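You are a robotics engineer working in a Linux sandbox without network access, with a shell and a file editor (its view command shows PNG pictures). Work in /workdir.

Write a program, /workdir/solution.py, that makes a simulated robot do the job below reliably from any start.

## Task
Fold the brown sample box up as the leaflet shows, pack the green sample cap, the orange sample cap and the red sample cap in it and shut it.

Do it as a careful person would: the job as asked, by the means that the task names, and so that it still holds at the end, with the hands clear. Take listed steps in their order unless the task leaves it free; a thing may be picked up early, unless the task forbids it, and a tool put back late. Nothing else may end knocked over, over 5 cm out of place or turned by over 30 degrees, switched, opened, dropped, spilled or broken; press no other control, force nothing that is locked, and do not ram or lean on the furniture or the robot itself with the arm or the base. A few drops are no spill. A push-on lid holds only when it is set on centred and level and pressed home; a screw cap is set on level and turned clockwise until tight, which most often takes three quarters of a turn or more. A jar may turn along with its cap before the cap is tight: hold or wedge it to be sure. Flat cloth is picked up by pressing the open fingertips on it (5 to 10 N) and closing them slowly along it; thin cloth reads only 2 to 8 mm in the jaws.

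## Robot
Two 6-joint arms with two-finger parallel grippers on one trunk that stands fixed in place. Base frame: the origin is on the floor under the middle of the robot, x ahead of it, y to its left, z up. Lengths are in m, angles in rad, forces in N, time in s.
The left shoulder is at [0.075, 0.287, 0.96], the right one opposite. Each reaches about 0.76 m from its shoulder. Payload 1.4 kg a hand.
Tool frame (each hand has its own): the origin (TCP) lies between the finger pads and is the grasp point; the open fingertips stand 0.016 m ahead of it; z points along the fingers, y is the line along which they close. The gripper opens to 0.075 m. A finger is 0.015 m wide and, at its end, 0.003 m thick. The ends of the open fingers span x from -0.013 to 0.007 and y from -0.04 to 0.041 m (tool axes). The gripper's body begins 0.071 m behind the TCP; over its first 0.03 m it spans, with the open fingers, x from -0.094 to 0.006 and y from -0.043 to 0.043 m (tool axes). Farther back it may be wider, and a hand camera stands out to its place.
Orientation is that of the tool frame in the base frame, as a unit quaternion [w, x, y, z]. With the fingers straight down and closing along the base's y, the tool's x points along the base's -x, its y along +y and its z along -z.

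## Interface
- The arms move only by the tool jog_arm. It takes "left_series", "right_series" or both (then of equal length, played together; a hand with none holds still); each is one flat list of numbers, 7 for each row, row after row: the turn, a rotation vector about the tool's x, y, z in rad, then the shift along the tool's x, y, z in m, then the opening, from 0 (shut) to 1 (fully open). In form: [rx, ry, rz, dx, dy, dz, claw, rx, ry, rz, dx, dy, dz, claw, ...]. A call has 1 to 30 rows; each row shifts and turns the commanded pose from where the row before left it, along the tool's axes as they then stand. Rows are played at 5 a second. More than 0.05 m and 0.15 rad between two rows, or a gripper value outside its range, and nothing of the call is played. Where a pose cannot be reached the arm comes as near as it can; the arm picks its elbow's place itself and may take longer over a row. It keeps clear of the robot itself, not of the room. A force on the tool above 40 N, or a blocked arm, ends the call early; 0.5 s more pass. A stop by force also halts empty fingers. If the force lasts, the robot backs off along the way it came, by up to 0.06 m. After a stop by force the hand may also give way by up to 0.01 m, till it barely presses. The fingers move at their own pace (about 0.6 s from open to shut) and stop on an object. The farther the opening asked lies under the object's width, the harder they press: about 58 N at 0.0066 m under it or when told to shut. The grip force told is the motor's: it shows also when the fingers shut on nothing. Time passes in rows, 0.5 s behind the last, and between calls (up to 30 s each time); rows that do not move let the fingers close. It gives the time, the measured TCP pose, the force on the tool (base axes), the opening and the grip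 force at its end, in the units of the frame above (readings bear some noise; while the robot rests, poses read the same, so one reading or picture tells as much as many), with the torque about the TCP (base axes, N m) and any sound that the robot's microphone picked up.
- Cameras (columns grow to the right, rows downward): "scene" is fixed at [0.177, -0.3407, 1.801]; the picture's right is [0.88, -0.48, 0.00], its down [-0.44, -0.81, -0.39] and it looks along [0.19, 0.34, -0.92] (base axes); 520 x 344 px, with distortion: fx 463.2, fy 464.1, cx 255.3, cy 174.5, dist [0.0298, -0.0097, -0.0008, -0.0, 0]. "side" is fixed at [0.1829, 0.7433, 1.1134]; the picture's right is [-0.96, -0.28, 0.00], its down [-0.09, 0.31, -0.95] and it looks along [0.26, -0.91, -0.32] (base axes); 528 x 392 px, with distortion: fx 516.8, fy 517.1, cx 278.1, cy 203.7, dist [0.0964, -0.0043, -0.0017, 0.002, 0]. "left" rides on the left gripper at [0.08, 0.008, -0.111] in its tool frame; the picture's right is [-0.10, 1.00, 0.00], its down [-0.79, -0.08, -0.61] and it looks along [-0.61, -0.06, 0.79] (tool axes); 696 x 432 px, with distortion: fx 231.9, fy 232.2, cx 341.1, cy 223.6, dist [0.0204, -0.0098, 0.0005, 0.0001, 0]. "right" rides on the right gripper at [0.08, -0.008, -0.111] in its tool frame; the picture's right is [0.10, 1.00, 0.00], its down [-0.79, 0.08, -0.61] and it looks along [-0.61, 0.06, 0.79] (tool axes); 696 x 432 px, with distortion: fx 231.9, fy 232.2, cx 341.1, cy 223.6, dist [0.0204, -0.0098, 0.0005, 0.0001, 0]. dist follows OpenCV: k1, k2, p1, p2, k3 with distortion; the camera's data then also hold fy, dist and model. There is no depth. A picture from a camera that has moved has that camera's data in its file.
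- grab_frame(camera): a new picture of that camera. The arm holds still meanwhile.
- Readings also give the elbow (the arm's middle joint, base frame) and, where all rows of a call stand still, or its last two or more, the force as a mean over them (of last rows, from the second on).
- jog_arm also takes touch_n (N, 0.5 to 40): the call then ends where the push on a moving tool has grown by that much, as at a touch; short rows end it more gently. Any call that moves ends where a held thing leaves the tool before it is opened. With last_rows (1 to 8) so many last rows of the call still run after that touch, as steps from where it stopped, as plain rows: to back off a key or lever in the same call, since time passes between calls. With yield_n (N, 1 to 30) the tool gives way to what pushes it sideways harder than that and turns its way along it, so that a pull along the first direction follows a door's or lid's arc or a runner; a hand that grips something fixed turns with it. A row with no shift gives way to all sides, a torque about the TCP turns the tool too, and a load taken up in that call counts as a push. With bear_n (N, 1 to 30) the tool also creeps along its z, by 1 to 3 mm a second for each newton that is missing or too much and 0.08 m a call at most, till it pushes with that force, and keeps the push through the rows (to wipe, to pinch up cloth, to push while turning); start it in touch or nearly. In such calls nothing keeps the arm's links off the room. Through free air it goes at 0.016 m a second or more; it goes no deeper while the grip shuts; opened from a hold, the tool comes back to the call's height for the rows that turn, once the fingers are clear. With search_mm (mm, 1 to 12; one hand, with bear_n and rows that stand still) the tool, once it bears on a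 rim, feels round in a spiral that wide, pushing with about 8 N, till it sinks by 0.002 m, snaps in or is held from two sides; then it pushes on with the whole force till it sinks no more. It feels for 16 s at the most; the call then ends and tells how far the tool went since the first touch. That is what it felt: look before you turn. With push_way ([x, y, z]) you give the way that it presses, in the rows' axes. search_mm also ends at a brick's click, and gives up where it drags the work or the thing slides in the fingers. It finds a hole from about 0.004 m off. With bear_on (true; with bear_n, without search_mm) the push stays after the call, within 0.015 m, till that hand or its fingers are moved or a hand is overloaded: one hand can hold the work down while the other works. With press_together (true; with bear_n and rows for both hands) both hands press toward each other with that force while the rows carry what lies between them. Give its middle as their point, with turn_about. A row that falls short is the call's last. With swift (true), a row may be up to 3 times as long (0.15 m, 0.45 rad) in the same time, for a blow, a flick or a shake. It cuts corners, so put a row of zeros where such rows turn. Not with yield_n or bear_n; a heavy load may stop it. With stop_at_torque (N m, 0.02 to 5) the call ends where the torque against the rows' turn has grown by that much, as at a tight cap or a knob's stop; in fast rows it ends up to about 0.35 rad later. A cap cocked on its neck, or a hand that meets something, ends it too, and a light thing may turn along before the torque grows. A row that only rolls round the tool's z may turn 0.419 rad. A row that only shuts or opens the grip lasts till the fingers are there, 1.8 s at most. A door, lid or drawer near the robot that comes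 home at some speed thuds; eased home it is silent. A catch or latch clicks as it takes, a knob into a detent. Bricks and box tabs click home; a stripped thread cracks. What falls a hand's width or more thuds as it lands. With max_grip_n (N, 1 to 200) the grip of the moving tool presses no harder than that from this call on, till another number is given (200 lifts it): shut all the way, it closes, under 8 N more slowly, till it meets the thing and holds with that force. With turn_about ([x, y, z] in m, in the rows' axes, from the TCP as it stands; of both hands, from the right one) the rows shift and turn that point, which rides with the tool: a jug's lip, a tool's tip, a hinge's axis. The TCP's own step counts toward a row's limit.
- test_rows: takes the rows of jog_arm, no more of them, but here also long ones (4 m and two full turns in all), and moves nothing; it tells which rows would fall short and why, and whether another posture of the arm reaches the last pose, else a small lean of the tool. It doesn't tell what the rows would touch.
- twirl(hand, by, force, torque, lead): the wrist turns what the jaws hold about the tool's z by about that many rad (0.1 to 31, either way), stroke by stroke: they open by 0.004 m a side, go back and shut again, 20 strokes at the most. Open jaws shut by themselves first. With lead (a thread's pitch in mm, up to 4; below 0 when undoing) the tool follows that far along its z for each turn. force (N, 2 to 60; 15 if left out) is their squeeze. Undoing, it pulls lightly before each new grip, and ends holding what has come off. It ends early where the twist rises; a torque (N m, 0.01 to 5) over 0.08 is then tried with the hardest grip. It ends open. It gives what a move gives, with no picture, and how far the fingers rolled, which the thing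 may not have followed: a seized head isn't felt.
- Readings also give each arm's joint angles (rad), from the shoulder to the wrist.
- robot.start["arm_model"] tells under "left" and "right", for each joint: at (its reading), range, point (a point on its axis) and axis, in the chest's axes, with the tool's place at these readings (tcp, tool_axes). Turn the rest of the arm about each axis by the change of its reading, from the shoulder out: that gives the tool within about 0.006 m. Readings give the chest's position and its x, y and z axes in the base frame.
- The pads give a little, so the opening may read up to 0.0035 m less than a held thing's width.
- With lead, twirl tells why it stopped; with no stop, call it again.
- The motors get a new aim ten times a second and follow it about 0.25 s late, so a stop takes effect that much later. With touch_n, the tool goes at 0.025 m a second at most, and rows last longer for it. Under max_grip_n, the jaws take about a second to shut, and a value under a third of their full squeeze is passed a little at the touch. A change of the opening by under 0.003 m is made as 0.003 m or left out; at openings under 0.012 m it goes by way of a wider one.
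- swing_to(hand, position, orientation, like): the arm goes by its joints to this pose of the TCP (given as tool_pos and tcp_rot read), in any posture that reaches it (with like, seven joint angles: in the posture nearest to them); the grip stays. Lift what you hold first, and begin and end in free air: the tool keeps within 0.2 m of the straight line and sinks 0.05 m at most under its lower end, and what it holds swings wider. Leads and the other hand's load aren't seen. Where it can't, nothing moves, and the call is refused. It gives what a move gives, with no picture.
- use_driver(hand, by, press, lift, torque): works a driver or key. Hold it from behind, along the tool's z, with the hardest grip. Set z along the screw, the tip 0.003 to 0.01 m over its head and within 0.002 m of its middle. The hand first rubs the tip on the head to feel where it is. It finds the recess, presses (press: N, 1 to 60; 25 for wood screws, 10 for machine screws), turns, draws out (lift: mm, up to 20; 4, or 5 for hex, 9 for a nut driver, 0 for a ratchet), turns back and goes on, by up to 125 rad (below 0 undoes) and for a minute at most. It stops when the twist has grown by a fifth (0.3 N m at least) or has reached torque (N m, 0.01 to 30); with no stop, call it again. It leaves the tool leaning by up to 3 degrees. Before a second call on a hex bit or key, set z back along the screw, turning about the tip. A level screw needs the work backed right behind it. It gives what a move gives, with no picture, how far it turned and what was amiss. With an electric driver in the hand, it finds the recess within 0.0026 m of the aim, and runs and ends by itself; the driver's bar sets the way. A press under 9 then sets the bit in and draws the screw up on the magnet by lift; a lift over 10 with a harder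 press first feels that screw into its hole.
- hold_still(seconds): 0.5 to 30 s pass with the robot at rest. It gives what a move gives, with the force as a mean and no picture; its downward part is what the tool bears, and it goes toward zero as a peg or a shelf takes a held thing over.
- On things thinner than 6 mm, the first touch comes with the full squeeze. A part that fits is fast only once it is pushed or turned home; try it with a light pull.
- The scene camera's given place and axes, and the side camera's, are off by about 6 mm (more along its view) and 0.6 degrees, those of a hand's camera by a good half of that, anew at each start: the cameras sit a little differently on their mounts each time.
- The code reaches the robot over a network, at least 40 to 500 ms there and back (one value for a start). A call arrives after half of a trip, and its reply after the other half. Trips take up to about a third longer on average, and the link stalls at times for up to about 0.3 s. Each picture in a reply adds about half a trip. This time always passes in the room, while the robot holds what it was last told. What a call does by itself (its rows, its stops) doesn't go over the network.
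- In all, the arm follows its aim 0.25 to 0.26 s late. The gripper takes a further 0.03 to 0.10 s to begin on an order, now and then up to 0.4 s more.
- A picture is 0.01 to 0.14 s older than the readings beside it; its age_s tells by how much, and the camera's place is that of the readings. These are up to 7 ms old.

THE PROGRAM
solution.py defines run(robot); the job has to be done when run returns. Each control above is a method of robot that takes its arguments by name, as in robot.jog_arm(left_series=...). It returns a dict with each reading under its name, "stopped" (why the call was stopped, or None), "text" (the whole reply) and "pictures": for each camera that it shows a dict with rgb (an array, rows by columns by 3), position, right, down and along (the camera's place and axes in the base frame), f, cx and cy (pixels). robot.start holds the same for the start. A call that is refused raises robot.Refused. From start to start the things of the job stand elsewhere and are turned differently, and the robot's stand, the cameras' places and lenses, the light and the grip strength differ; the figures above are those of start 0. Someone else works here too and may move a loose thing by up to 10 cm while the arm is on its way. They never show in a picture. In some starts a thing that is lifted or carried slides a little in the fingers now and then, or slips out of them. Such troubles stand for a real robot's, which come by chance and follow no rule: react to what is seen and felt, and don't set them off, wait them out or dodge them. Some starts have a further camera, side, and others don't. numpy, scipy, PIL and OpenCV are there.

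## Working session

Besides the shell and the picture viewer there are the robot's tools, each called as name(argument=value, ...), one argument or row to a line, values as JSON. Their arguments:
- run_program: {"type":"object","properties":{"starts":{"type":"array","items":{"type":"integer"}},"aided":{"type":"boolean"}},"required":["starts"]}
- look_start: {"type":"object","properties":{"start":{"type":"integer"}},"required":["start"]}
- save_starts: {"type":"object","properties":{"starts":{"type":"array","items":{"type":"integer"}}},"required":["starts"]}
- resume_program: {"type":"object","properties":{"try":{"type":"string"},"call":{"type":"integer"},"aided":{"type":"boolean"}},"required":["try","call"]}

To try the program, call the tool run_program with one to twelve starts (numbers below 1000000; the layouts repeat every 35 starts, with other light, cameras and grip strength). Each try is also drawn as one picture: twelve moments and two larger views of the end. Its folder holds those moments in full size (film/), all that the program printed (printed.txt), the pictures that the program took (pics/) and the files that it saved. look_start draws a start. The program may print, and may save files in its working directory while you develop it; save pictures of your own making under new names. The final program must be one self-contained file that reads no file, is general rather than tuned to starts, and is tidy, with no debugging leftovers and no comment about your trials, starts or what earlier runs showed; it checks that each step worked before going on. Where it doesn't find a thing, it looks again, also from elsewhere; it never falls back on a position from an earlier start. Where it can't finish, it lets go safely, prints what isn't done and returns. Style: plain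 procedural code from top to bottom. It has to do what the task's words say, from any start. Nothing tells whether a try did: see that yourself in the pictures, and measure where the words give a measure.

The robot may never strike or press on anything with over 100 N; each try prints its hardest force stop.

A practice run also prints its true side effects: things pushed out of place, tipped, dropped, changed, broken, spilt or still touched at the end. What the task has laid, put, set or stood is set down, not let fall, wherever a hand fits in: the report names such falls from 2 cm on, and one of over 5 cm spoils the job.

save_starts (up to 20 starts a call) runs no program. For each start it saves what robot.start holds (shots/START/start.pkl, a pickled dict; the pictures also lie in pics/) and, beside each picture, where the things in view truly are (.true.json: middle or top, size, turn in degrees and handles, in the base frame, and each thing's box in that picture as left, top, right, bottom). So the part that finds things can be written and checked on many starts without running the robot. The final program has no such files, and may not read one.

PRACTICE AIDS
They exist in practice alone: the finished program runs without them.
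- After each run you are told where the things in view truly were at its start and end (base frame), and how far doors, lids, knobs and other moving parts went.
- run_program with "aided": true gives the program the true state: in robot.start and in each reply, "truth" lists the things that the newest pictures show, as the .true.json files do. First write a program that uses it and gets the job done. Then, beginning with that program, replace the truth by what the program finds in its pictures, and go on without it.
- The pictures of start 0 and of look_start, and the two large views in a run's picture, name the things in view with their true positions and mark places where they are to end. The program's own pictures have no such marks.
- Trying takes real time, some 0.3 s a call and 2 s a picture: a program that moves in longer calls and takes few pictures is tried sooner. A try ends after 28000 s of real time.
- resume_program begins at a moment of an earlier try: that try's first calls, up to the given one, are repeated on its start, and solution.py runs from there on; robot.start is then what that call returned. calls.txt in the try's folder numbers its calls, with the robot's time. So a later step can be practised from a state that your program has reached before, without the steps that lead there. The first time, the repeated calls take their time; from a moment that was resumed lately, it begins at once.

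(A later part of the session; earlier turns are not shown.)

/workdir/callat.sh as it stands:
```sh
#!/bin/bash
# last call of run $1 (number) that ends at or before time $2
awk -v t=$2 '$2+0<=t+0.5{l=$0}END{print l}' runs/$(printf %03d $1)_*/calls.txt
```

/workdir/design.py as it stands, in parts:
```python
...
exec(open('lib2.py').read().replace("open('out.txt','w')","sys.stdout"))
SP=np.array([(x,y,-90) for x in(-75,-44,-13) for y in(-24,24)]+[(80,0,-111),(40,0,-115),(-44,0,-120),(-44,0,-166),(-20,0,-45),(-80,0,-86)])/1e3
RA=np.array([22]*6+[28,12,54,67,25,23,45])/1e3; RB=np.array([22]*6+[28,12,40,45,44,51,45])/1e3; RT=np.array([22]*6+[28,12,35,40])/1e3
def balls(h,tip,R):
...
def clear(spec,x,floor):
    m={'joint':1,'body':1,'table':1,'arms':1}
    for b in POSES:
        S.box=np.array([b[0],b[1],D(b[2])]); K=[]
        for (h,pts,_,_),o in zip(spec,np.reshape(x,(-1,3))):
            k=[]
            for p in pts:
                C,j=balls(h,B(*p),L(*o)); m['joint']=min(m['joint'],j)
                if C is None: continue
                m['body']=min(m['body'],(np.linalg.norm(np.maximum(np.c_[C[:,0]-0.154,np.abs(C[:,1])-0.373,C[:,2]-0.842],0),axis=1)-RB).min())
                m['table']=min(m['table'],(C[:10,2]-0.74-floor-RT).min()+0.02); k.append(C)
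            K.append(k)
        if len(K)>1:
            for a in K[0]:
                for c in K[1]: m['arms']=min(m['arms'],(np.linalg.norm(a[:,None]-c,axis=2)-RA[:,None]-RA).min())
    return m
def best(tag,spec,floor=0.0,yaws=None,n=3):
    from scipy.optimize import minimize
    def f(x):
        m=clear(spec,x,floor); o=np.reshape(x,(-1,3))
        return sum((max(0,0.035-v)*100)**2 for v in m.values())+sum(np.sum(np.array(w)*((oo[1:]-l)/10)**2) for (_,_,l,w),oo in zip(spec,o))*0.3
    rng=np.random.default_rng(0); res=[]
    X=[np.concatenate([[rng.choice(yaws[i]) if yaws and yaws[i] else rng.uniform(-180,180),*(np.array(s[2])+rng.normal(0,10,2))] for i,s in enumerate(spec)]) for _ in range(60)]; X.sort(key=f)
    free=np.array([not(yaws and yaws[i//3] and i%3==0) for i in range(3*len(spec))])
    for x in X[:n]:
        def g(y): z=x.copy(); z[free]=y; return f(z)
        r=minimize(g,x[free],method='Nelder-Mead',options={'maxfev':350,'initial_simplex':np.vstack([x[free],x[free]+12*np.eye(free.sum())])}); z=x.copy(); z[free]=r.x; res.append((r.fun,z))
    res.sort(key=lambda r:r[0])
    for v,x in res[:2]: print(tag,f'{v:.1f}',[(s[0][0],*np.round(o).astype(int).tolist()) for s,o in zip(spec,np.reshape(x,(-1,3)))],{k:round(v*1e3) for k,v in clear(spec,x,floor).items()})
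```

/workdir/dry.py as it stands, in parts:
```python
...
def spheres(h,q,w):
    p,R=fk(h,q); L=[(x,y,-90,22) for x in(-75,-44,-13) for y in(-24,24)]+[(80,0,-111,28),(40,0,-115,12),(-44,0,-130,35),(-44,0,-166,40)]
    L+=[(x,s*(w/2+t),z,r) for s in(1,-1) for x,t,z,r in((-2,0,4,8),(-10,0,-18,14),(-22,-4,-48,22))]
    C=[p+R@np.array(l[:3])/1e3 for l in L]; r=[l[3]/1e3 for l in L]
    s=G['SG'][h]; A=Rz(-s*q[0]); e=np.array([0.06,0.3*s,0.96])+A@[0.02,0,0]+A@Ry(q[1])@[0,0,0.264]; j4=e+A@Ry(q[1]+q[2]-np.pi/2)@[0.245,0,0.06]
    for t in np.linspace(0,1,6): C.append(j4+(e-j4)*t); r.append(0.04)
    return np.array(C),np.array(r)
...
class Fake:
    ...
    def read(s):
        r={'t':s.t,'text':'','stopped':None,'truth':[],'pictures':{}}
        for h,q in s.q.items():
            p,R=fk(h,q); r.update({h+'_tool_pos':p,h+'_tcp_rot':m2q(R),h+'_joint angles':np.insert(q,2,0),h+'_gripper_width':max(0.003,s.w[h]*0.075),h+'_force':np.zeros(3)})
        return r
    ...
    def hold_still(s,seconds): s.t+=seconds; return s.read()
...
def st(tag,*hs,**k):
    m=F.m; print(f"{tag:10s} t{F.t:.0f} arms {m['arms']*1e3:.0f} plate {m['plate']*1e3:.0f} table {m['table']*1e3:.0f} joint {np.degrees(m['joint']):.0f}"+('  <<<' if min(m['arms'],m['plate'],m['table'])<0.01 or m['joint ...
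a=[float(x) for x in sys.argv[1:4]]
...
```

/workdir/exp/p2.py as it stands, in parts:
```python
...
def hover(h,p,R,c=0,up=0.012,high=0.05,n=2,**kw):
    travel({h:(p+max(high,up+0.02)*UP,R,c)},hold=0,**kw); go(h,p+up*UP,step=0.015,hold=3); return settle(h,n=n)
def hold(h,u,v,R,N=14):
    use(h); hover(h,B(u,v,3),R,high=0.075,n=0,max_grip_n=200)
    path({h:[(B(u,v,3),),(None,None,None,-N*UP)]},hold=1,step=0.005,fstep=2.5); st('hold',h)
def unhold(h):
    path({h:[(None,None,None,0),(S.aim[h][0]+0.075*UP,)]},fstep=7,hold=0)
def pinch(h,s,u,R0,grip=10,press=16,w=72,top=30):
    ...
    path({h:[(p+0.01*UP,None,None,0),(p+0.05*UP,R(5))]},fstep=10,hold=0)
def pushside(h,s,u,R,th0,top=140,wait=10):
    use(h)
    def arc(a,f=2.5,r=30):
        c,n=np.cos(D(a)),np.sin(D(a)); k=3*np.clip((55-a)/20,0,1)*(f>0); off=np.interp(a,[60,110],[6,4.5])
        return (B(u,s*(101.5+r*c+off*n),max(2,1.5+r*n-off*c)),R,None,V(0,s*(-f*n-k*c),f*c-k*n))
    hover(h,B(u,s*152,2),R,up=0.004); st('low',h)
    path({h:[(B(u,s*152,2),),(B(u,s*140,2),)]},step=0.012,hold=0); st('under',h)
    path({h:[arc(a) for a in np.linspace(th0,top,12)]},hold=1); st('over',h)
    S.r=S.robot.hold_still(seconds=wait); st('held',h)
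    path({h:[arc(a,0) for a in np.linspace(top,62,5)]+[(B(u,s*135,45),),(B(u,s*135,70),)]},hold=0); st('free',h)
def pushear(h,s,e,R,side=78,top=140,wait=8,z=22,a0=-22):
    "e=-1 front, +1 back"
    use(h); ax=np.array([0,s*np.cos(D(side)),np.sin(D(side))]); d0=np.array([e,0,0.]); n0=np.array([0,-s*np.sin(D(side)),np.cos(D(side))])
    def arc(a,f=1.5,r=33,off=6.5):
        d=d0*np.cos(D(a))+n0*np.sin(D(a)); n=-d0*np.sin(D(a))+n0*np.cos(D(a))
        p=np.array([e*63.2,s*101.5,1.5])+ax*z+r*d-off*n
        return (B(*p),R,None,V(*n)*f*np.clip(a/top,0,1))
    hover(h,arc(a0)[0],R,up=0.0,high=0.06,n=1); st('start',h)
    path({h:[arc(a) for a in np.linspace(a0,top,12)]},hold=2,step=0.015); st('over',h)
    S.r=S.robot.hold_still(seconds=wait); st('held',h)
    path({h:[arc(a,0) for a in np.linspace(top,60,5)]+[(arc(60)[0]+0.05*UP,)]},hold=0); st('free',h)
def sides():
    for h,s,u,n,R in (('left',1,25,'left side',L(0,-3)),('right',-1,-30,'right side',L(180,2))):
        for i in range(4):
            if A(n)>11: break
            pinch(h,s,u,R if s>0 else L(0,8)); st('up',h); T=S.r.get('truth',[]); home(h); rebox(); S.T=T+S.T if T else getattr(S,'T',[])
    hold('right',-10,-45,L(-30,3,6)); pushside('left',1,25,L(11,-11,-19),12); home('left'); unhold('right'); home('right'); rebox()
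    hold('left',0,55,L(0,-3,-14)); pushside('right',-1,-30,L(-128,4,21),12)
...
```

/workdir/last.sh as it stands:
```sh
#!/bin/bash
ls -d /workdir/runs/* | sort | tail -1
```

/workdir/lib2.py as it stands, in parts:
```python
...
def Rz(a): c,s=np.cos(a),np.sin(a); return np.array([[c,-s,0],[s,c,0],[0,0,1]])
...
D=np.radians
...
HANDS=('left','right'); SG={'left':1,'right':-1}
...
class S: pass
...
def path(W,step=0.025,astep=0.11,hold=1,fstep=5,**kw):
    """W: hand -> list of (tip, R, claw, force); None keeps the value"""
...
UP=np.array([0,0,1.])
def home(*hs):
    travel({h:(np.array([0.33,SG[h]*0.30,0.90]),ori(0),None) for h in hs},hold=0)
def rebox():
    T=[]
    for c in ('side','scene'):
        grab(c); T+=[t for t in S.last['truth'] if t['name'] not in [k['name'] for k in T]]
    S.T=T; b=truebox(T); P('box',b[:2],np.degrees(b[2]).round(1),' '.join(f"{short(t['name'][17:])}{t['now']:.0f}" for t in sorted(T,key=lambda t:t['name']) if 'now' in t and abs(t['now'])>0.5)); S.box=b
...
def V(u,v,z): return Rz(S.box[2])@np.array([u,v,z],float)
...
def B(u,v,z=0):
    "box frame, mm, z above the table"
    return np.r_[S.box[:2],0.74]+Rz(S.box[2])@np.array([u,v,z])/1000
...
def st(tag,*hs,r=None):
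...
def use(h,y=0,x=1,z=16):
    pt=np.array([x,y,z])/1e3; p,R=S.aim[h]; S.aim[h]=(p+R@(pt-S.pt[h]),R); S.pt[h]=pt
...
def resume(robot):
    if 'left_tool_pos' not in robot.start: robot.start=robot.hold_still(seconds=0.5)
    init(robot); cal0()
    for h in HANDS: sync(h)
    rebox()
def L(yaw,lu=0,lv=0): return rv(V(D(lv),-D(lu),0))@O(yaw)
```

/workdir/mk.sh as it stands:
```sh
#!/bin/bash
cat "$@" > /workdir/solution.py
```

```bash
cd /workdir && cat $(./last.sh)/out.txt
```

```text
box [0.3793 0.0134] 50.5 LS16
press      t173 r[-30.2 -76.8   1. ] e[-0.2 -0.3 -2. ] r[-1.2 -0.6  0.2] w71 F[ 0.  3. 20.] LS16 RS7 box[ 0. -0.] 0.1
pinch      t179 r[-29.4 -76.7   1.5] e[ 0.6 -0.2 -1.5] r[-1.  -0.7  0.1] w64 F[-3. -0. 20.] LS16 RS7 box[-0. -2.] 0.3
rolled     t182 r[-29.2 -76.6  -0.9] e[ 0.8  3.9 -3.6] r[2.1 1.4 0.2] w50 F[ 2.  0. 12.] LS16 RS46 box[1. 2.] -0.2
up         t185 r[-25.2 -88.5  52.5] e[ 4.8 -8.  -0.2] r[-0.8 -2.5 -0.9] w75 F[-4. -3.  0.] RS22 box[1. 8.] -1.3
box [0.3743 0.0193] 49.5 LS16
hold       t197 r[-10.7 -46.    1.8] e[-0.7 -1.  -1.2] r[-0.4 -0.2  0. ] w0 F[ 0. -1. 17.] LS16 RS22 box[-0.  0.] -0.1
low        t206 l[ 24.8 151.9   5.6] e[-0.2 -0.1 -0.4] r[-0.2  0.1  0. ] w0 F[-1.  0. -2.] LS16 RS22 box[-0.  0.] -0.1
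under      t207 l[ 24.5 151.4   3.2] e[-0.5 11.4  1.2] r[0.6 1.9 0. ] w0 F[-6.  8. 12.] LS16 RS22 box[-0.  0.] -0.1
over       t210 l[ 25.4 140.1   2.4] e[  0.4  58.7 -21.8] r[ 8.5  8.2 -0.2] w0 F[-10.  13.   7.] LS13 RS22 box[-0. -2.] -0.2
held       t221 l[ 25.3 139.6   2.7] e[  0.3  58.1 -21.6] r[ 8.6  8.4 -0.3] w0 F[-9. 12.  8.] LS13 RS22 box[-0. -3.] -0.0
free       t224 l[ 27.  130.7  69.8] e[ 2.  -4.3 -0.2] r[-0.2 -1.6  0.2] w0 F[-0. -1. -2.] LS17 RS22 box[-0. -3.] -0.1
box [0.376  0.0172] 49.5 LS17 RS22
hold       t240 l[-0.3 59.5  2.1] e[-0.3  4.5 -0.9] r[ 0.7  0.5 -0. ] w0 F[ 0.  1. 21.] LS17 RS22 box[-0. -0.] 0.1
low        t249 r[ -28.3 -152.2    6.1] e[ 1.7 -0.2  0.1] r[-0.  -0.1  0.1] w0 F[-7. -2.  1.] LS17 RS22 box[-0. -0.] -0.1
under      t250 r[ -30.  -144.2    1.5] e[ 0.  -4.2 -0.5] r[ 0.1 -0.1 -0.4] w0 F[ 6. -0. -1.] LS17 RS22 box[-0. -0.] -0.1
over       t254 r[-28.6 -89.8  23.6] e[ 1.4 -8.3 -0.7] r[-0.4 -0.8 -0.7] w0 F[ 6. -2.  2.] LS17 RS123 box[-0. -0.] -0.1
held       t265 r[-28.8 -88.7  22.9] e[ 1.2 -7.2 -1.3] r[-0.5 -0.7 -0.8] w0 F[ 6. -2.  0.] LS17 RS125 box[-0. -0.] -0.1
free       t267 r[ -30.  -136.8   59.2] e[ -0.   -1.8 -10.8] r[-0.1 -0.1 -0.4] w0 F[-1.  1. -2.] LS17 RS74 box[-0. -0.] -0.1
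start      t274 r[ -90.  -124.1   19.3] e[ 1.3 -0.1  0.1] r[ 0.1 -0.2  0.1] w0 F[-0. -0.  1.] LS17 RS74 box[-0. -0.] -0.1
over       t278 r[-42.3 -87.6  28.7] e[-0.2 -7.2  0.2] r[-0.5 -1.  -0.6] w0 F[-6. -4.  2.] LS17 RFE157 RS74 box[-0. -0.] -0.1
held       t286 r[-41.4 -88.   28.1] e[ 0.7 -7.5 -0.4] r[-0.5 -1.1 -0.6] w0 F[-6. -3.  2.] LS17 RFE158 RS73 box[-0. -1.] 0.0
free       t289 r[-79.9 -86.9  76. ] e[ 5.4 -5.6 -2.3] r[-0.2 -1.5  0.1] w0 F[-1. -1. -1.] LS17 RFE94 RS70 box[-0. -1.] 0.0
start      t295 r[  91.7 -124.6   19.6] e[ 0.4 -0.6  0.4] r[-0.3 -0.3  0.2] w0 F[2. 1. 1.] LS17 RBE1 RFE94 RS70 box[-0. -1.] 0.0
  !! 297.6 ['right hand out of reach, approached as far as the arm can: row 8 (row 8: the arm would meet the other arm; short by 0.008 m and 0.0 rad)']
```

```bash
cd /workdir && python3 - <<'E'
s=open('design.py').read()
s=s.replace("(80,0,-111),(40,0,-115)","(88,0,-111),(40,0,-115)").replace("RA=np.array([22]*6+[28,","RA=np.array([22]*6+[32,")
s=s.replace("""        if len(K)>1:
            for a in K[0]:
                for c in K[1]: m['arms']=min(m['arms'],(np.linalg.norm(a[:,None]-c,axis=2)-RA[:,None]-RA).min())""","""        Kl,Kr=[np.array(sum([k for k,s in zip(K,spec) if s[0]==h],[])).reshape(-1,3) for h in HANDS]
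        if len(Kl) and len(Kr): m['arms']=min(m['arms'],(np.linalg.norm(Kl[:,None]-Kr,axis=2)-np.tile(RA,len(Kl)//len(RA))[:,None]-np.tile(RA,len(Kr)//len(RA))).min())""")
s=s.replace("max(0,0.035-v)*100)**2 for v in m.values())","max(0,(0.05 if k=='arms' else 0.035)-v)*100)**2 for k,v in m.items())").replace("'maxfev':350","'maxfev':150*len(spec)+50")
open('design.py','w').write(s)
s=open('dry.py').read()
s=s.replace("(80,0,-111,28)","(88,0,-111,32)").replace("min(m['arms'],m['plate'],m['table'])<0.015 or","min(m['arms']-0.012,m['plate'],m['table'])<0.015 or")
open('dry.py','w').write(s)
E
cat > t.py <<'E'
from design import *
from multiprocessing import Pool
ear=lambda e,s:[(e*97,s*125,22),(e*85,s*80,25),(e*68,s*70,28),(e*38,s*78,28)]
J=[('left',[('left',[(25,152,5),(25,72,22)],(0,-20),(0.3,1)),('left',ear(-1,1),(0,0),(1,1)),('left',ear(1,1),(0,0),(1,1)),('right',[(-10,-50,-10)],(0,0),(0.2,0.2))]),
('right',[('right',[(-30,-152,5),(-30,-72,22)],(0,20),(0.3,1)),('right',ear(-1,-1),(0,0),(1,1)),('right',ear(1,-1),(0,0),(1,1)),('left',[(0,60,-10)],(0,0),(0.2,0.2))])]
def f(j): best(*j,floor=0.0,n=5)
Pool(2).map(f,J)
E
time python3 t.py; ./callat.sh 25 188;./callat.sh 25 190
```

```text
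right 1.3 [('r', 49, 5, 19), ('r', 32, 1, 0), ('r', 81, 14, -1), ('l', 2, 1, -32)] {'joint': 34, 'body': 35, 'table': 65, 'arms': 49}
right 1.3 [('r', 69, -2, 14), ('r', 69, 3, 6), ('r', -123, 12, -7), ('l', 184, 4, -26)] {'joint': 33, 'body': 34, 'table': 69, 'arms': 48}
left 0.7 [('l', -144, -5, -18), ('l', -22, -10, 2), ('l', -72, -1, -2), ('r', -28, 5, 21)] {'joint': 35, 'body': 32, 'table': 72, 'arms': 50}
left 0.9 [('l', 214, -9, -20), ('l', -22, -12, -1), ('l', -56, -4, 0), ('r', -29, 4, 18)] {'joint': 35, 'body': 32, 'table': 74, 'arms': 50}
92 188.3 s grab_frame
93 188.9 s grab_frame
real	0m9.451s
user	0m18.135s
sys	0m0.078s
```

```bash
cd /workdir && python3 - <<'E'
s=open('exp/p2.py').read()
s=s[:s.index('def sides():')]+'''HR=('right',-10,-50,(-28,5,20)); HL=('left',0,52,(2,1,-30))
def holder(H): hold(*H[:3],L(*H[3]))
def sides():
    holder(HR); pushside('left',1,25,L(-144,-5,-18),18); home('left'); unhold('right'); home('right'); rebox()
    holder(HL); pushside('right',-1,-30,L(60,2,17),18)
def ears():
    pushear('right',-1,-1,L(10)); pushear('right',-1,1,L(81,14,-1)); home('right'); unhold('left'); home('left'); rebox()
    holder(HR)
    pushear('left',1,1,L(-60,-2,-1)); pushear('left',1,-1,L(-22,-10,2)); home('left'); unhold('right'); home('right'); rebox()
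'''
s=s.replace("top=140,wait=10","top=150,wait=10").replace("side=78,top=140","side=84,top=138").replace("max(2,1.5","max(6,1.5").replace("s*152,2)","s*152,6)").replace("s*140,2)","s*141,6)").replace("up=0.004","up=0.0")
s=s.replace("    path({h:[(B(u,s*152,6),),(B(u,s*141,6),)]},step=0.012,hold=0); st('under',h)\n","").replace("np.linspace(th0,top,12)]},hold=1)","np.linspace(th0,top,14)]},hold=1,step=0.012)")
open('exp/p2.py','w').write(s)
E
cat > exp/e19.py <<'E'
def run(robot):
    resume(robot); pinch('left',1,25,L(0,-3)); home('left'); rebox(); sides(); ears()
E
./mk.sh lib2.py exp/p2.py exp/e19.py; python3 dry.py 0.375 0.019 49.5
```

```text
dry ok 201
```

resume_program(
  try="025_start0",
  call=93,
  aided=true,
)

```text
start 0: the program ran to its end; ended at 409 s after 78 calls; force stops 0; side effects: none; picture: runs/026_start0/film.png
truly, at the start (base frame, m): brown sample box middle [0.378, 0.014, 0.741], turned -88.0 degrees; sample cap middle [0.31, 0.229, 0.753], turned -104.0 degrees; brown sample box inside top [0.38, 0.014, 0.743], turned -88.0 degrees; sample cap middle [0.351, -0.22, 0.753], turned 77.0 degrees; sample cap middle [0.515, -0.219, 0.753], turned 14.0 degrees; brown sample box left front ear middle [0.285, 0.133, 0.741], turned to 0.0 degrees (shut 90.0, open 0.0); brown sample box wall top middle [0.267, 0.01, 0.741], turned to -0.0 degrees (shut 90.0, open 0.0); brown sample box inner wall middle [0.244, 0.009, 0.741], turned to 0.0 degrees (shut 90.0, open 0.0); brown sample box front wall middle [0.291, 0.011, 0.741], turned to -0.0 degrees (shut 90.0, open 0.0); brown sample box left side middle [0.374, 0.136, 0.741], turned to 0.0 degrees (shut 90.0, open 0.0); brown sample box right front ear middle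 [0.294, -0.111, 0.741], turned to 0.0 degrees (shut 90.0, open 0.0); brown sample box left back ear middle [0.46, 0.139, 0.741], turned to 0.0 degrees (shut 90.0, open 0.0); brown sample box back wall middle [0.465, 0.017, 0.741], turned to -0.0 degrees (shut 90.0, open 0.0); brown sample box right side middle [0.383, -0.108, 0.741], turned to 0.0 degrees (shut 90.0, open 0.0); brown sample box right back ear middle [0.469, -0.104, 0.741], turned to 0.0 degrees (shut 90.0, open 0.0); brown sample box left lid wing middle [0.546, 0.133, 0.741], turned to 0.0 degrees (shut 90.0, open 0.0)
truly, at the end (base frame, m): brown sample box middle [0.379, 0.016, 0.741], turned -40.0 degrees; sample cap middle [0.248, 0.419, 0.753], turned -133.0 degrees; brown sample box inside top [0.38, 0.017, 0.743], turned -40.0 degrees; sample cap middle [0.459, -0.331, 0.753], turned 77.0 degrees; sample cap middle [0.515, -0.219, 0.753], turned 14.0 degrees; brown sample box left lid wing middle [0.405, 0.219, 0.742], turned to 0.2 degrees (shut 90.0, open 0.0); brown sample box left back ear middle [0.344, 0.159, 0.751], turned to 0.3 degrees (shut 90.0, open 0.0); brown sample box right front ear middle [0.402, -0.12, 0.762], turned to -0.6 degrees (shut 90.0, open 0.0); brown sample box left side middle [0.288, 0.093, 0.751], turned to 27.0 degrees (shut 90.0, open 0.0); brown sample box inner wall middle [0.292, -0.087, 0.742], turned to 1.0 degrees (shut 90.0, open 0.0); brown sample box lid middle [0.489, 0.145, 0.742], turned to -0.0 degrees (shut 90.0, open 0.0); brown sample box lid flap middle [0.539, 0.204, 0.742], turned to -0.0 degrees (shut 90.0, open 0.0); brown sample box wall top middle [0.307, -0.069, 0.742], turned to 0.1 degrees (shut 90.0, open 0.0); brown sample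 box back wall middle [0.436, 0.082, 0.742], turned to 0.0 degrees (shut 90.0, open 0.0); brown sample box front wall middle [0.323, -0.051, 0.742], turned to 0.1 degrees (shut 90.0, open 0.0); brown sample box right side middle [0.459, -0.052, 0.762], turned to 80.5 degrees (shut 90.0, open 0.0)
truly, parts that move: brown sample box left front ear turns from 90 (shut) to 0 (open) degrees: 0 at the start, 0 to 0.3 on the way, 0.2 at the end; brown sample box wall top turns from 90 (shut) to 0 (open) degrees: -0 at the start, -0 to 0.6 on the way, 0.1 at the end; brown sample box inner wall turns from 90 (shut) to 0 (open) degrees: 0 at the start, 0 to 1.5 on the way, 1 at the end; brown sample box front wall turns from 90 (shut) to 0 (open) degrees: -0 at the start, -1.7 to 0.6 on the way, 0.1 at the end; brown sample box left side turns from 90 (shut) to 0 (open) degrees: 0 at the start, 0 to 57 on the way, 27 at the end; brown sample box right front ear turns from 90 (shut) to 0 (open) degrees: 0 at the start, -3.3 to 8.4 on the way, -0.6 at the end; brown sample box left back ear turns from 90 (shut) to 0 (open) degrees: 0 at the start, 0 to 0.4 on the way, 0.3 at the end; brown sample box back wall turns from 90 (shut) to 0 (open) degrees: -0 at the start, -0.9 to 0.5 on the way, 0 at the end
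```

```bash
cd /workdir && cat $(./last.sh)/out.txt
```

```text
box [0.3743 0.0193] 49.5 LS16
press      t203 l[25.5 80.9  4.1] e[0.5 4.4 1.1] r[0.3 0.8 0.3] w72 F[ 1. -1. 24.] LS16 RS22 box[-0.  0.] -0.1
pinch      t209 l[24.6 87.   1.8] e[-0.4 10.5 -1.2] r[1.2 1.9 0. ] w50 F[ 0.  0. 23.] LS16 RS22 box[-0.  6.] -0.2
rolled     t211 l[24.1 95.7  0.8] e[-0.9  8.4 -1.5] r[ 0.4  1.5 -0.2] w41 F[-3.  2. 16.] LS57 RS22 box[-0.  6.] -0.2
box [0.3735 0.0207] 49.2 LS25
hold       t227 r[-10.  -48.6   2.4] e[-0.   1.4 -0.6] r[0.2 0.  0.2] w0 F[ 0. -1. 17.] LS25 RS22 box[-0. -0.] -0.1
low        t236 l[ 25.  152.5   6.3] e[-0.   0.5  0.3] r[ 0.  -0.  -0.1] w0 F[ 1. -0.  1.] LS25 RS22 box[-0. -0.] -0.1
over       t240 l[ 26.3 147.3   4.1] e[  1.3  69.5 -16.3] r[8.7 9.8 0.2] w0 F[-10.   9.   4.] LS18 RS22 box[ 0. -0.] -0.1
held       t251 l[ 26.7 146.    4.4] e[  1.7  68.2 -16. ] r[8.7 9.8 0.4] w0 F[-10.   9.   5.] LS18 RS22 box[ 0. -2.] -0.3
free       t253 l[ 25.8 134.6  70.4] e[ 0.8 -0.4  0.4] r[ 0.  -0.   0.1] w0 F[-0.  1. -2.] LS27 RS22 box[ 0. -2.] -0.3
box [0.3748 0.0196] 49.0 LS27 RS22
hold       t271 l[-0.6 56.   1.9] e[-0.6  4.  -1.1] r[ 0.4  0.1 -0.2] w0 F[-1.  2. 20.] LS27 RS22 box[ 0. -2.] 0.1
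low        t280 r[ -32.5 -151.7    3.5] e[-2.5  0.3 -2.5] r[-0.1  0.4 -0. ] w0 F[ 6.  2. -1.] LS27 RS22 box[-0. -2.] -0.1
over       t284 r[-30.9 -88.3  21.5] e[ -0.9 -10.6   1.1] r[-0.4 -1.1 -0.3] w0 F[ 4. -2.  2.] LS27 RBE-1 RFE-1 RS134 box[-0. -2.] -0.1
held       t295 r[-30.8 -87.6  20.8] e[-0.8 -9.8  0.4] r[-0.4 -1.2 -0.3] w0 F[ 5. -3.  3.] LS27 RBE-3 RFE-3 RS136 box[-0. -2.] -0.1
free       t298 r[ -31.9 -139.1   63.8] e[-1.9 -4.1 -6.2] r[-1.  -0.1 -0.3] w0 F[ 0.  0. -2.] LS27 RBE-1 RFE-1 RS81 box[-0. -2.] -0.1
start      t304 r[ -96.4 -121.3   19.4] e[-5.1  0.8 -2.1] r[-0.4  0.5  0. ] w0 F[-4. -3.  1.] LS27 RFE2 RS81 box[-0. -2.] -0.1
over       t308 r[-71.2 -96.2  31.6] e[-28.2 -19.1   5.4] r[-5.8  1.7 -0.7] w0 F[-7. -9.  3.] FW-2 IW2 LS27 RBE-1 RFE8 RS111 WT1 box[ 1. -3.] 0.4
held       t317 r[-71.1 -96.2  31.5] e[-28.  -19.2   5.3] r[-5.8  1.7 -0.7] w0 F[-7. -9.  3.] FW-1 IW1 LS27 RBE-1 RFE7 RS111 box[ 1. -3.] 0.4
free       t319 r[-79.2 -85.1  79.3] e[ 6.2 -6.5  3.3] r[ 1.1 -1.5 -0.2] w0 F[-0. -1. -1.] IW1 LS27 RS81 box[ 1. -3.] 0.4
start      t326 r[  88.9 -133.5   26.3] e[ -2.4 -11.4   4.9] r[-1.2 -1.5 -1. ] w0 F[ 1. -3.  7.] IW1 LS27 RS59 box[ 1. -3.] 0.5
over       t330 r[  60.4 -100.7   37.9] e[ 17.3 -23.6  11.8] r[ 1.1 -5.6 -1.9] w0 F[ 7.  4. -1.] BW-1 FW1 IW1 LS27 RBE8 RS108 box[ 0. -3.] 0.4
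held       t338 r[ 57.7 -99.3  36.4] e[ 14.7 -22.3  10.2] r[ 0.9 -5.  -1.8] w0 F[ 6.  3. -0.] FW1 IW1 LS27 RBE5 RS110 box[ 0. -3.] 0.4
free       t341 r[ 89.7 -86.7  78.7] e[ 4.4 -8.1  2.7] r[ 0.2 -1.4 -0.5] w0 F[-1. -0. -2.] IW1 LS27 RBE1 RS81 box[ 0. -3.] 0.5
box [0.3772 0.0178] 49.4 IW1 LS27 RFE-1 RS81
hold       t359 r[-11.6 -44.7   1.9] e[-1.6  5.3 -1.1] r[-0.1  0.7  0.2] w0 F[-6. -2. 17.] IW1 LS27 RBE1 RFE-1 RS81 box[-0. -2.] 0.2
start      t365 l[ 90.7 122.   21.2] e[-0.7 -0.1 -0.3] r[-0.  -0.   0.1] w0 F[ 0. -1.  1.] IW1 LS27 RBE1 RFE-1 RS81 box[-0. -2.] 0.2
over       t369 l[37.3 90.3 21.6] e[-5.7 13.3 -4.5] r[ 1.   3.1 -0. ] w0 F[ 4. -2. -2.] IW1 LS27 RBE1 RFE-1 RS81 box[-0. -2.] 0.2
held       t378 l[37.3 90.7 22.5] e[-5.7 13.7 -3.7] r[ 1.  3. -0.] w0 F[ 4. -2. -1.] IW1 LS27 RBE1 RFE-1 RS80 box[-0. -2.] 0.3
free       t380 l[87.3 72.7 74.5] e[ 1.9 -5.9 -1.5] r[-0.9 -0.6  0.4] w0 F[ 0. -1. -1.] IW1 LS27 RBE1 RFE-1 RS80 box[-0. -2.] 0.3
start      t386 l[-90.9 122.8  20.7] e[ 0.5  0.7 -0.8] r[ 0.2 -0.1 -0.2] w0 F[-2.  3.  1.] IW1 LS27 RBE1 RFE-1 RS80 box[-0. -2.] 0.3
over       t390 l[-37.2  82.1  24.2] e[ 5.9  5.1 -2. ] r[1.5 0.2 0. ] w0 F[ 2. -2. -1.] IW1 LS27 RBE1 RFE-1 RS80 box[-0. -2.] 0.3
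held       t399 l[-36.5  82.7  24.2] e[ 6.5  5.7 -2. ] r[1.5 0.3 0. ] w0 F[ 2. -2. -1.] IW1 LS27 RBE1 RFE-1 RS80 box[-0. -3.] 0.2
free       t401 l[-85.   76.9  71.8] e[ 0.3 -1.7 -4.2] r[-0.3 -0.4 -0. ] w0 F[ 1. -1. -2.] IW1 LS27 RBE1 RFE-1 RS80 box[-0. -3.] 0.2
box [0.379 0.016] 49.5 IW1 LS27 RFE-1 RS80
```

```bash
cd /workdir
python3 - <<'E'
s=open('design.py').read()
s=s.replace("np.array(w)*((oo[1:]-l)/10)**2)","np.array(w[:2])*(Rz(-D(w[2] if len(w)>2 else 0))[:2,:2]@(oo[1:]-l)/10)**2)")
open('design.py','w').write(s)
E
cat > t.py <<'E'
from design import *
from multiprocessing import Pool
def ear(h,e,s,flip,top=150):
    sp=[];ys=[]
    for a in np.linspace(0,top,4):
        y=(180 if e<0 else 0)-e*s*a; sp.append((h,[(e*63.2+30*np.cos(D(y)),s*103+30*np.sin(D(y)),22)],(0,0),(0.3,3,y))); ys.append([y+flip])
    return sp,ys
J=[]
for n,a,H in (('LFE',('left',-1,1,0),('right',(0,-50,-10))),('LBE',('left',1,1,0),('right',(-20,-50,-10))),('RBE',('left',1,-1,180),('right',(-50,-20,-10))),('RFE R',('right',-1,-1,180,140),('left',(20,52,-10))),('RFE L',('left',-1,-1,180),('right',(0,-20,-10)))):
    sp,ys=ear(*a); J.append((n,sp+[(H[0],[H[1]],(0,0),(0.2,0.2))],0.0,ys+[None]))
def f(j): best(*j,n=3)
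Pool(2).map(f,J)
E
time python3 t.py
```

```text
LBE 0.2 [('l', 0, 0, 0), ('l', -50, 0, 0), ('l', -100, -1, -5), ('l', -150, -2, -1), ('r', -41, 7, 15)] {'joint': 68, 'body': 88, 'table': 78, 'arms': 50}
LBE 0.2 [('l', 0, 1, 0), ('l', -50, 1, 0), ('l', -100, -1, -7), ('l', -150, -1, -1), ('r', -39, 8, 13)] {'joint': 72, 'body': 86, 'table': 82, 'arms': 50}
RFE R 0.8 [('r', 360, -1, 0), ('r', 313, 0, 0), ('r', 267, 0, 3), ('r', 220, 18, 18), ('l', -35, -10, -5)] {'joint': 32, 'body': 77, 'table': 82, 'arms': 50}
RFE R 0.9 [('r', 360, -2, 0), ('r', 313, -2, 2), ('r', 267, 0, -3), ('r', 220, 18, 18), ('l', -47, -13, -3)] {'joint': 31, 'body': 80, 'table': 78, 'arms': 50}
LFE 1.5 [('l', 180, -26, 3), ('l', 230, 0, 0), ('l', 280, 0, -1), ('l', 330, 0, 0), ('r', 7, 11, 32)] {'joint': 35, 'body': 32, 'table': 65, 'arms': 48}
LFE 1.6 [('l', 180, -24, 4), ('l', 230, -1, 0), ('l', 280, 1, -1), ('l', 330, 1, -1), ('r', 23, 11, 34)] {'joint': 35, 'body': 31, 'table': 52, 'arms': 48}
RBE 4.0 [('l', 180, 0, -9), ('l', 230, -9, -12), ('l', 280, 0, -12), ('l', 330, -2, -11), ('r', -122, 34, -38)] {'joint': 31, 'body': 34, 'table': 40, 'arms': 47}
RBE 4.7 [('l', 180, -5, -9), ('l', 230, -10, -15), ('l', 280, 1, -13), ('l', 330, -8, -12), ('r', 50, 31, -29)] {'joint': 30, 'body': 32, 'table': 47, 'arms': 45}
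RFE L 39.0 [('l', 360, -17, -16), ('l', 310, 4, -11), ('l', 260, -14, -10), ('l', 210, -7, -9), ('r', -129, 26, -56)] {'joint': 9, 'body': 27, 'table': 10, 'arms': 7}
RFE L 45.3 [('l', 360, 30, -17), ('l', 310, 5, -15), ('l', 260, 15, -28), ('l', 210, 31, -23), ('r', 84, -19, -14)] {'joint': 4, 'body': 96, 'table': 58, 'arms': 10}
real	0m11.028s
user	0m17.964s
sys	0m0.102s
```

```bash
cd /workdir && python3 - <<'E'
s=open('exp/p2.py').read()
s=s[:s.index('def pushside')]+'''def pushside(h,s,u,R,th0,top=158,wait=10):
    use(h)
    def arc(a,f=2.5):
        c,n=np.cos(D(a)),np.sin(D(a)); k=np.clip((a-55)/40,0,1)
        p=(1-k)*np.array([41*c-2,41*n-7])+k*np.array([31*c+4.5*n,1.5+31*n-4.5*c])
        return (B(u,s*(101.5+p[0]),max(6,p[1])),R,None,V(0,-s*n,c)*f*k)
    hover(h,B(u,s*151,6),R,up=0.0); st('low',h)
    path({h:[(B(u,s*(104+41*np.cos(D(th0))),7),)]+[arc(a) for a in np.linspace(th0+10,top,14)]},hold=1,step=0.012); st('over',h)
    S.r=S.robot.hold_still(seconds=wait); st('held',h)
    path({h:[arc(a,0) for a in np.linspace(top,70,5)]+[(B(u,s*135,45),),(B(u,s*135,70),)]},hold=0); st('free',h)
def pushear(h,s,e,o0,o1,side=84,top=142,wait=8,a0=-28):
    "e=-1 front, +1 back"
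    use(h); ax=np.array([0,s*np.cos(D(side)),np.sin(D(side))]); d0=np.array([e,0,0.]); n0=np.array([0,-s*np.sin(D(side)),np.cos(D(side))])
    def arc(a,f=1.5,r=34,off=5.5):
        d=d0*np.cos(D(a))+n0*np.sin(D(a)); n=-d0*np.sin(D(a))+n0*np.cos(D(a)); k=np.clip((a-40)/70,0,1)
        p=np.array([e*63.2,s*101.5,1.5])+ax*(11+9*k)+r*d-off*n
        return (B(*p),L(*(np.array(o0)*(1-k)+np.array(o1)*k)),None,V(*n)*f*np.clip(a/top,0,1))
    hover(h,*arc(a0)[:2],up=0.0,high=0.06,n=1); st('start',h)
    path({h:[arc(a) for a in np.linspace(a0,30,5)]},hold=0,step=0.015); st('a30',h)
    path({h:[arc(a) for a in np.linspace(40,top,9)]},hold=2,step=0.015); st('over',h)
    S.r=S.robot.hold_still(seconds=wait)
    path({h:[arc(a,0) for a in np.linspace(top,65,5)]+[(arc(65)[0]+0.05*UP,)]},hold=0); st('free',h)
HR=('right',-10,-50,(-28,5,20)); HL=('left',0,52,(2,1,-30))
def holder(H): hold(*H[:3],L(*H[3]))
def sides():
    holder(HR); pushside('left',1,25,L(5,-11,-20),25); home('left'); unhold('right'); home('right'); rebox()
    holder(HL); pushside('right',-1,-30,L(0,16,20),22)
def ears():
    pushear('right',-1,-1,(-100,0,15),(-125,10,5)); pushear('right',-1,1,(-123,17,6),(-110,15,-3)); home('right'); unhold('left'); home('left'); rebox()
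    holder(HR)
    pushear('left',1,1,(0,0,-25),(-40,-10,0)); pushear('left',1,-1,(-10,-14,-20),(-60,0,0)); home('left'); unhold('right'); home('right'); rebox()
'''
open('exp/p2.py','w').write(s)
E
cat > exp/e19.py <<'E'
def run(robot):
    resume(robot); sides(); ears()
E
./mk.sh lib2.py exp/p2.py exp/e19.py; python3 dry.py 0.375 0.019 49.5; ./callat.sh 26 219
```

```text
start      t162 arms 131 plate 4 table 19 joint 27  <<<
a30        t165 arms 112 plate 4 table 19 joint 27  <<<
dry ok 189
109 218.3 s grab_frame
```

```bash
cd /workdir; ls
```

```text
cal.py
callat.sh
design.py
dry.py
exp
fit0.py
geo.py
kin.py
last.sh
lg.py
lib0.py
lib1.py
lib2.py
mk.sh
mont.py
out.txt
pics
probe.pkl
runs
shots
solution.py
start0
t.py
v
vis.py
```

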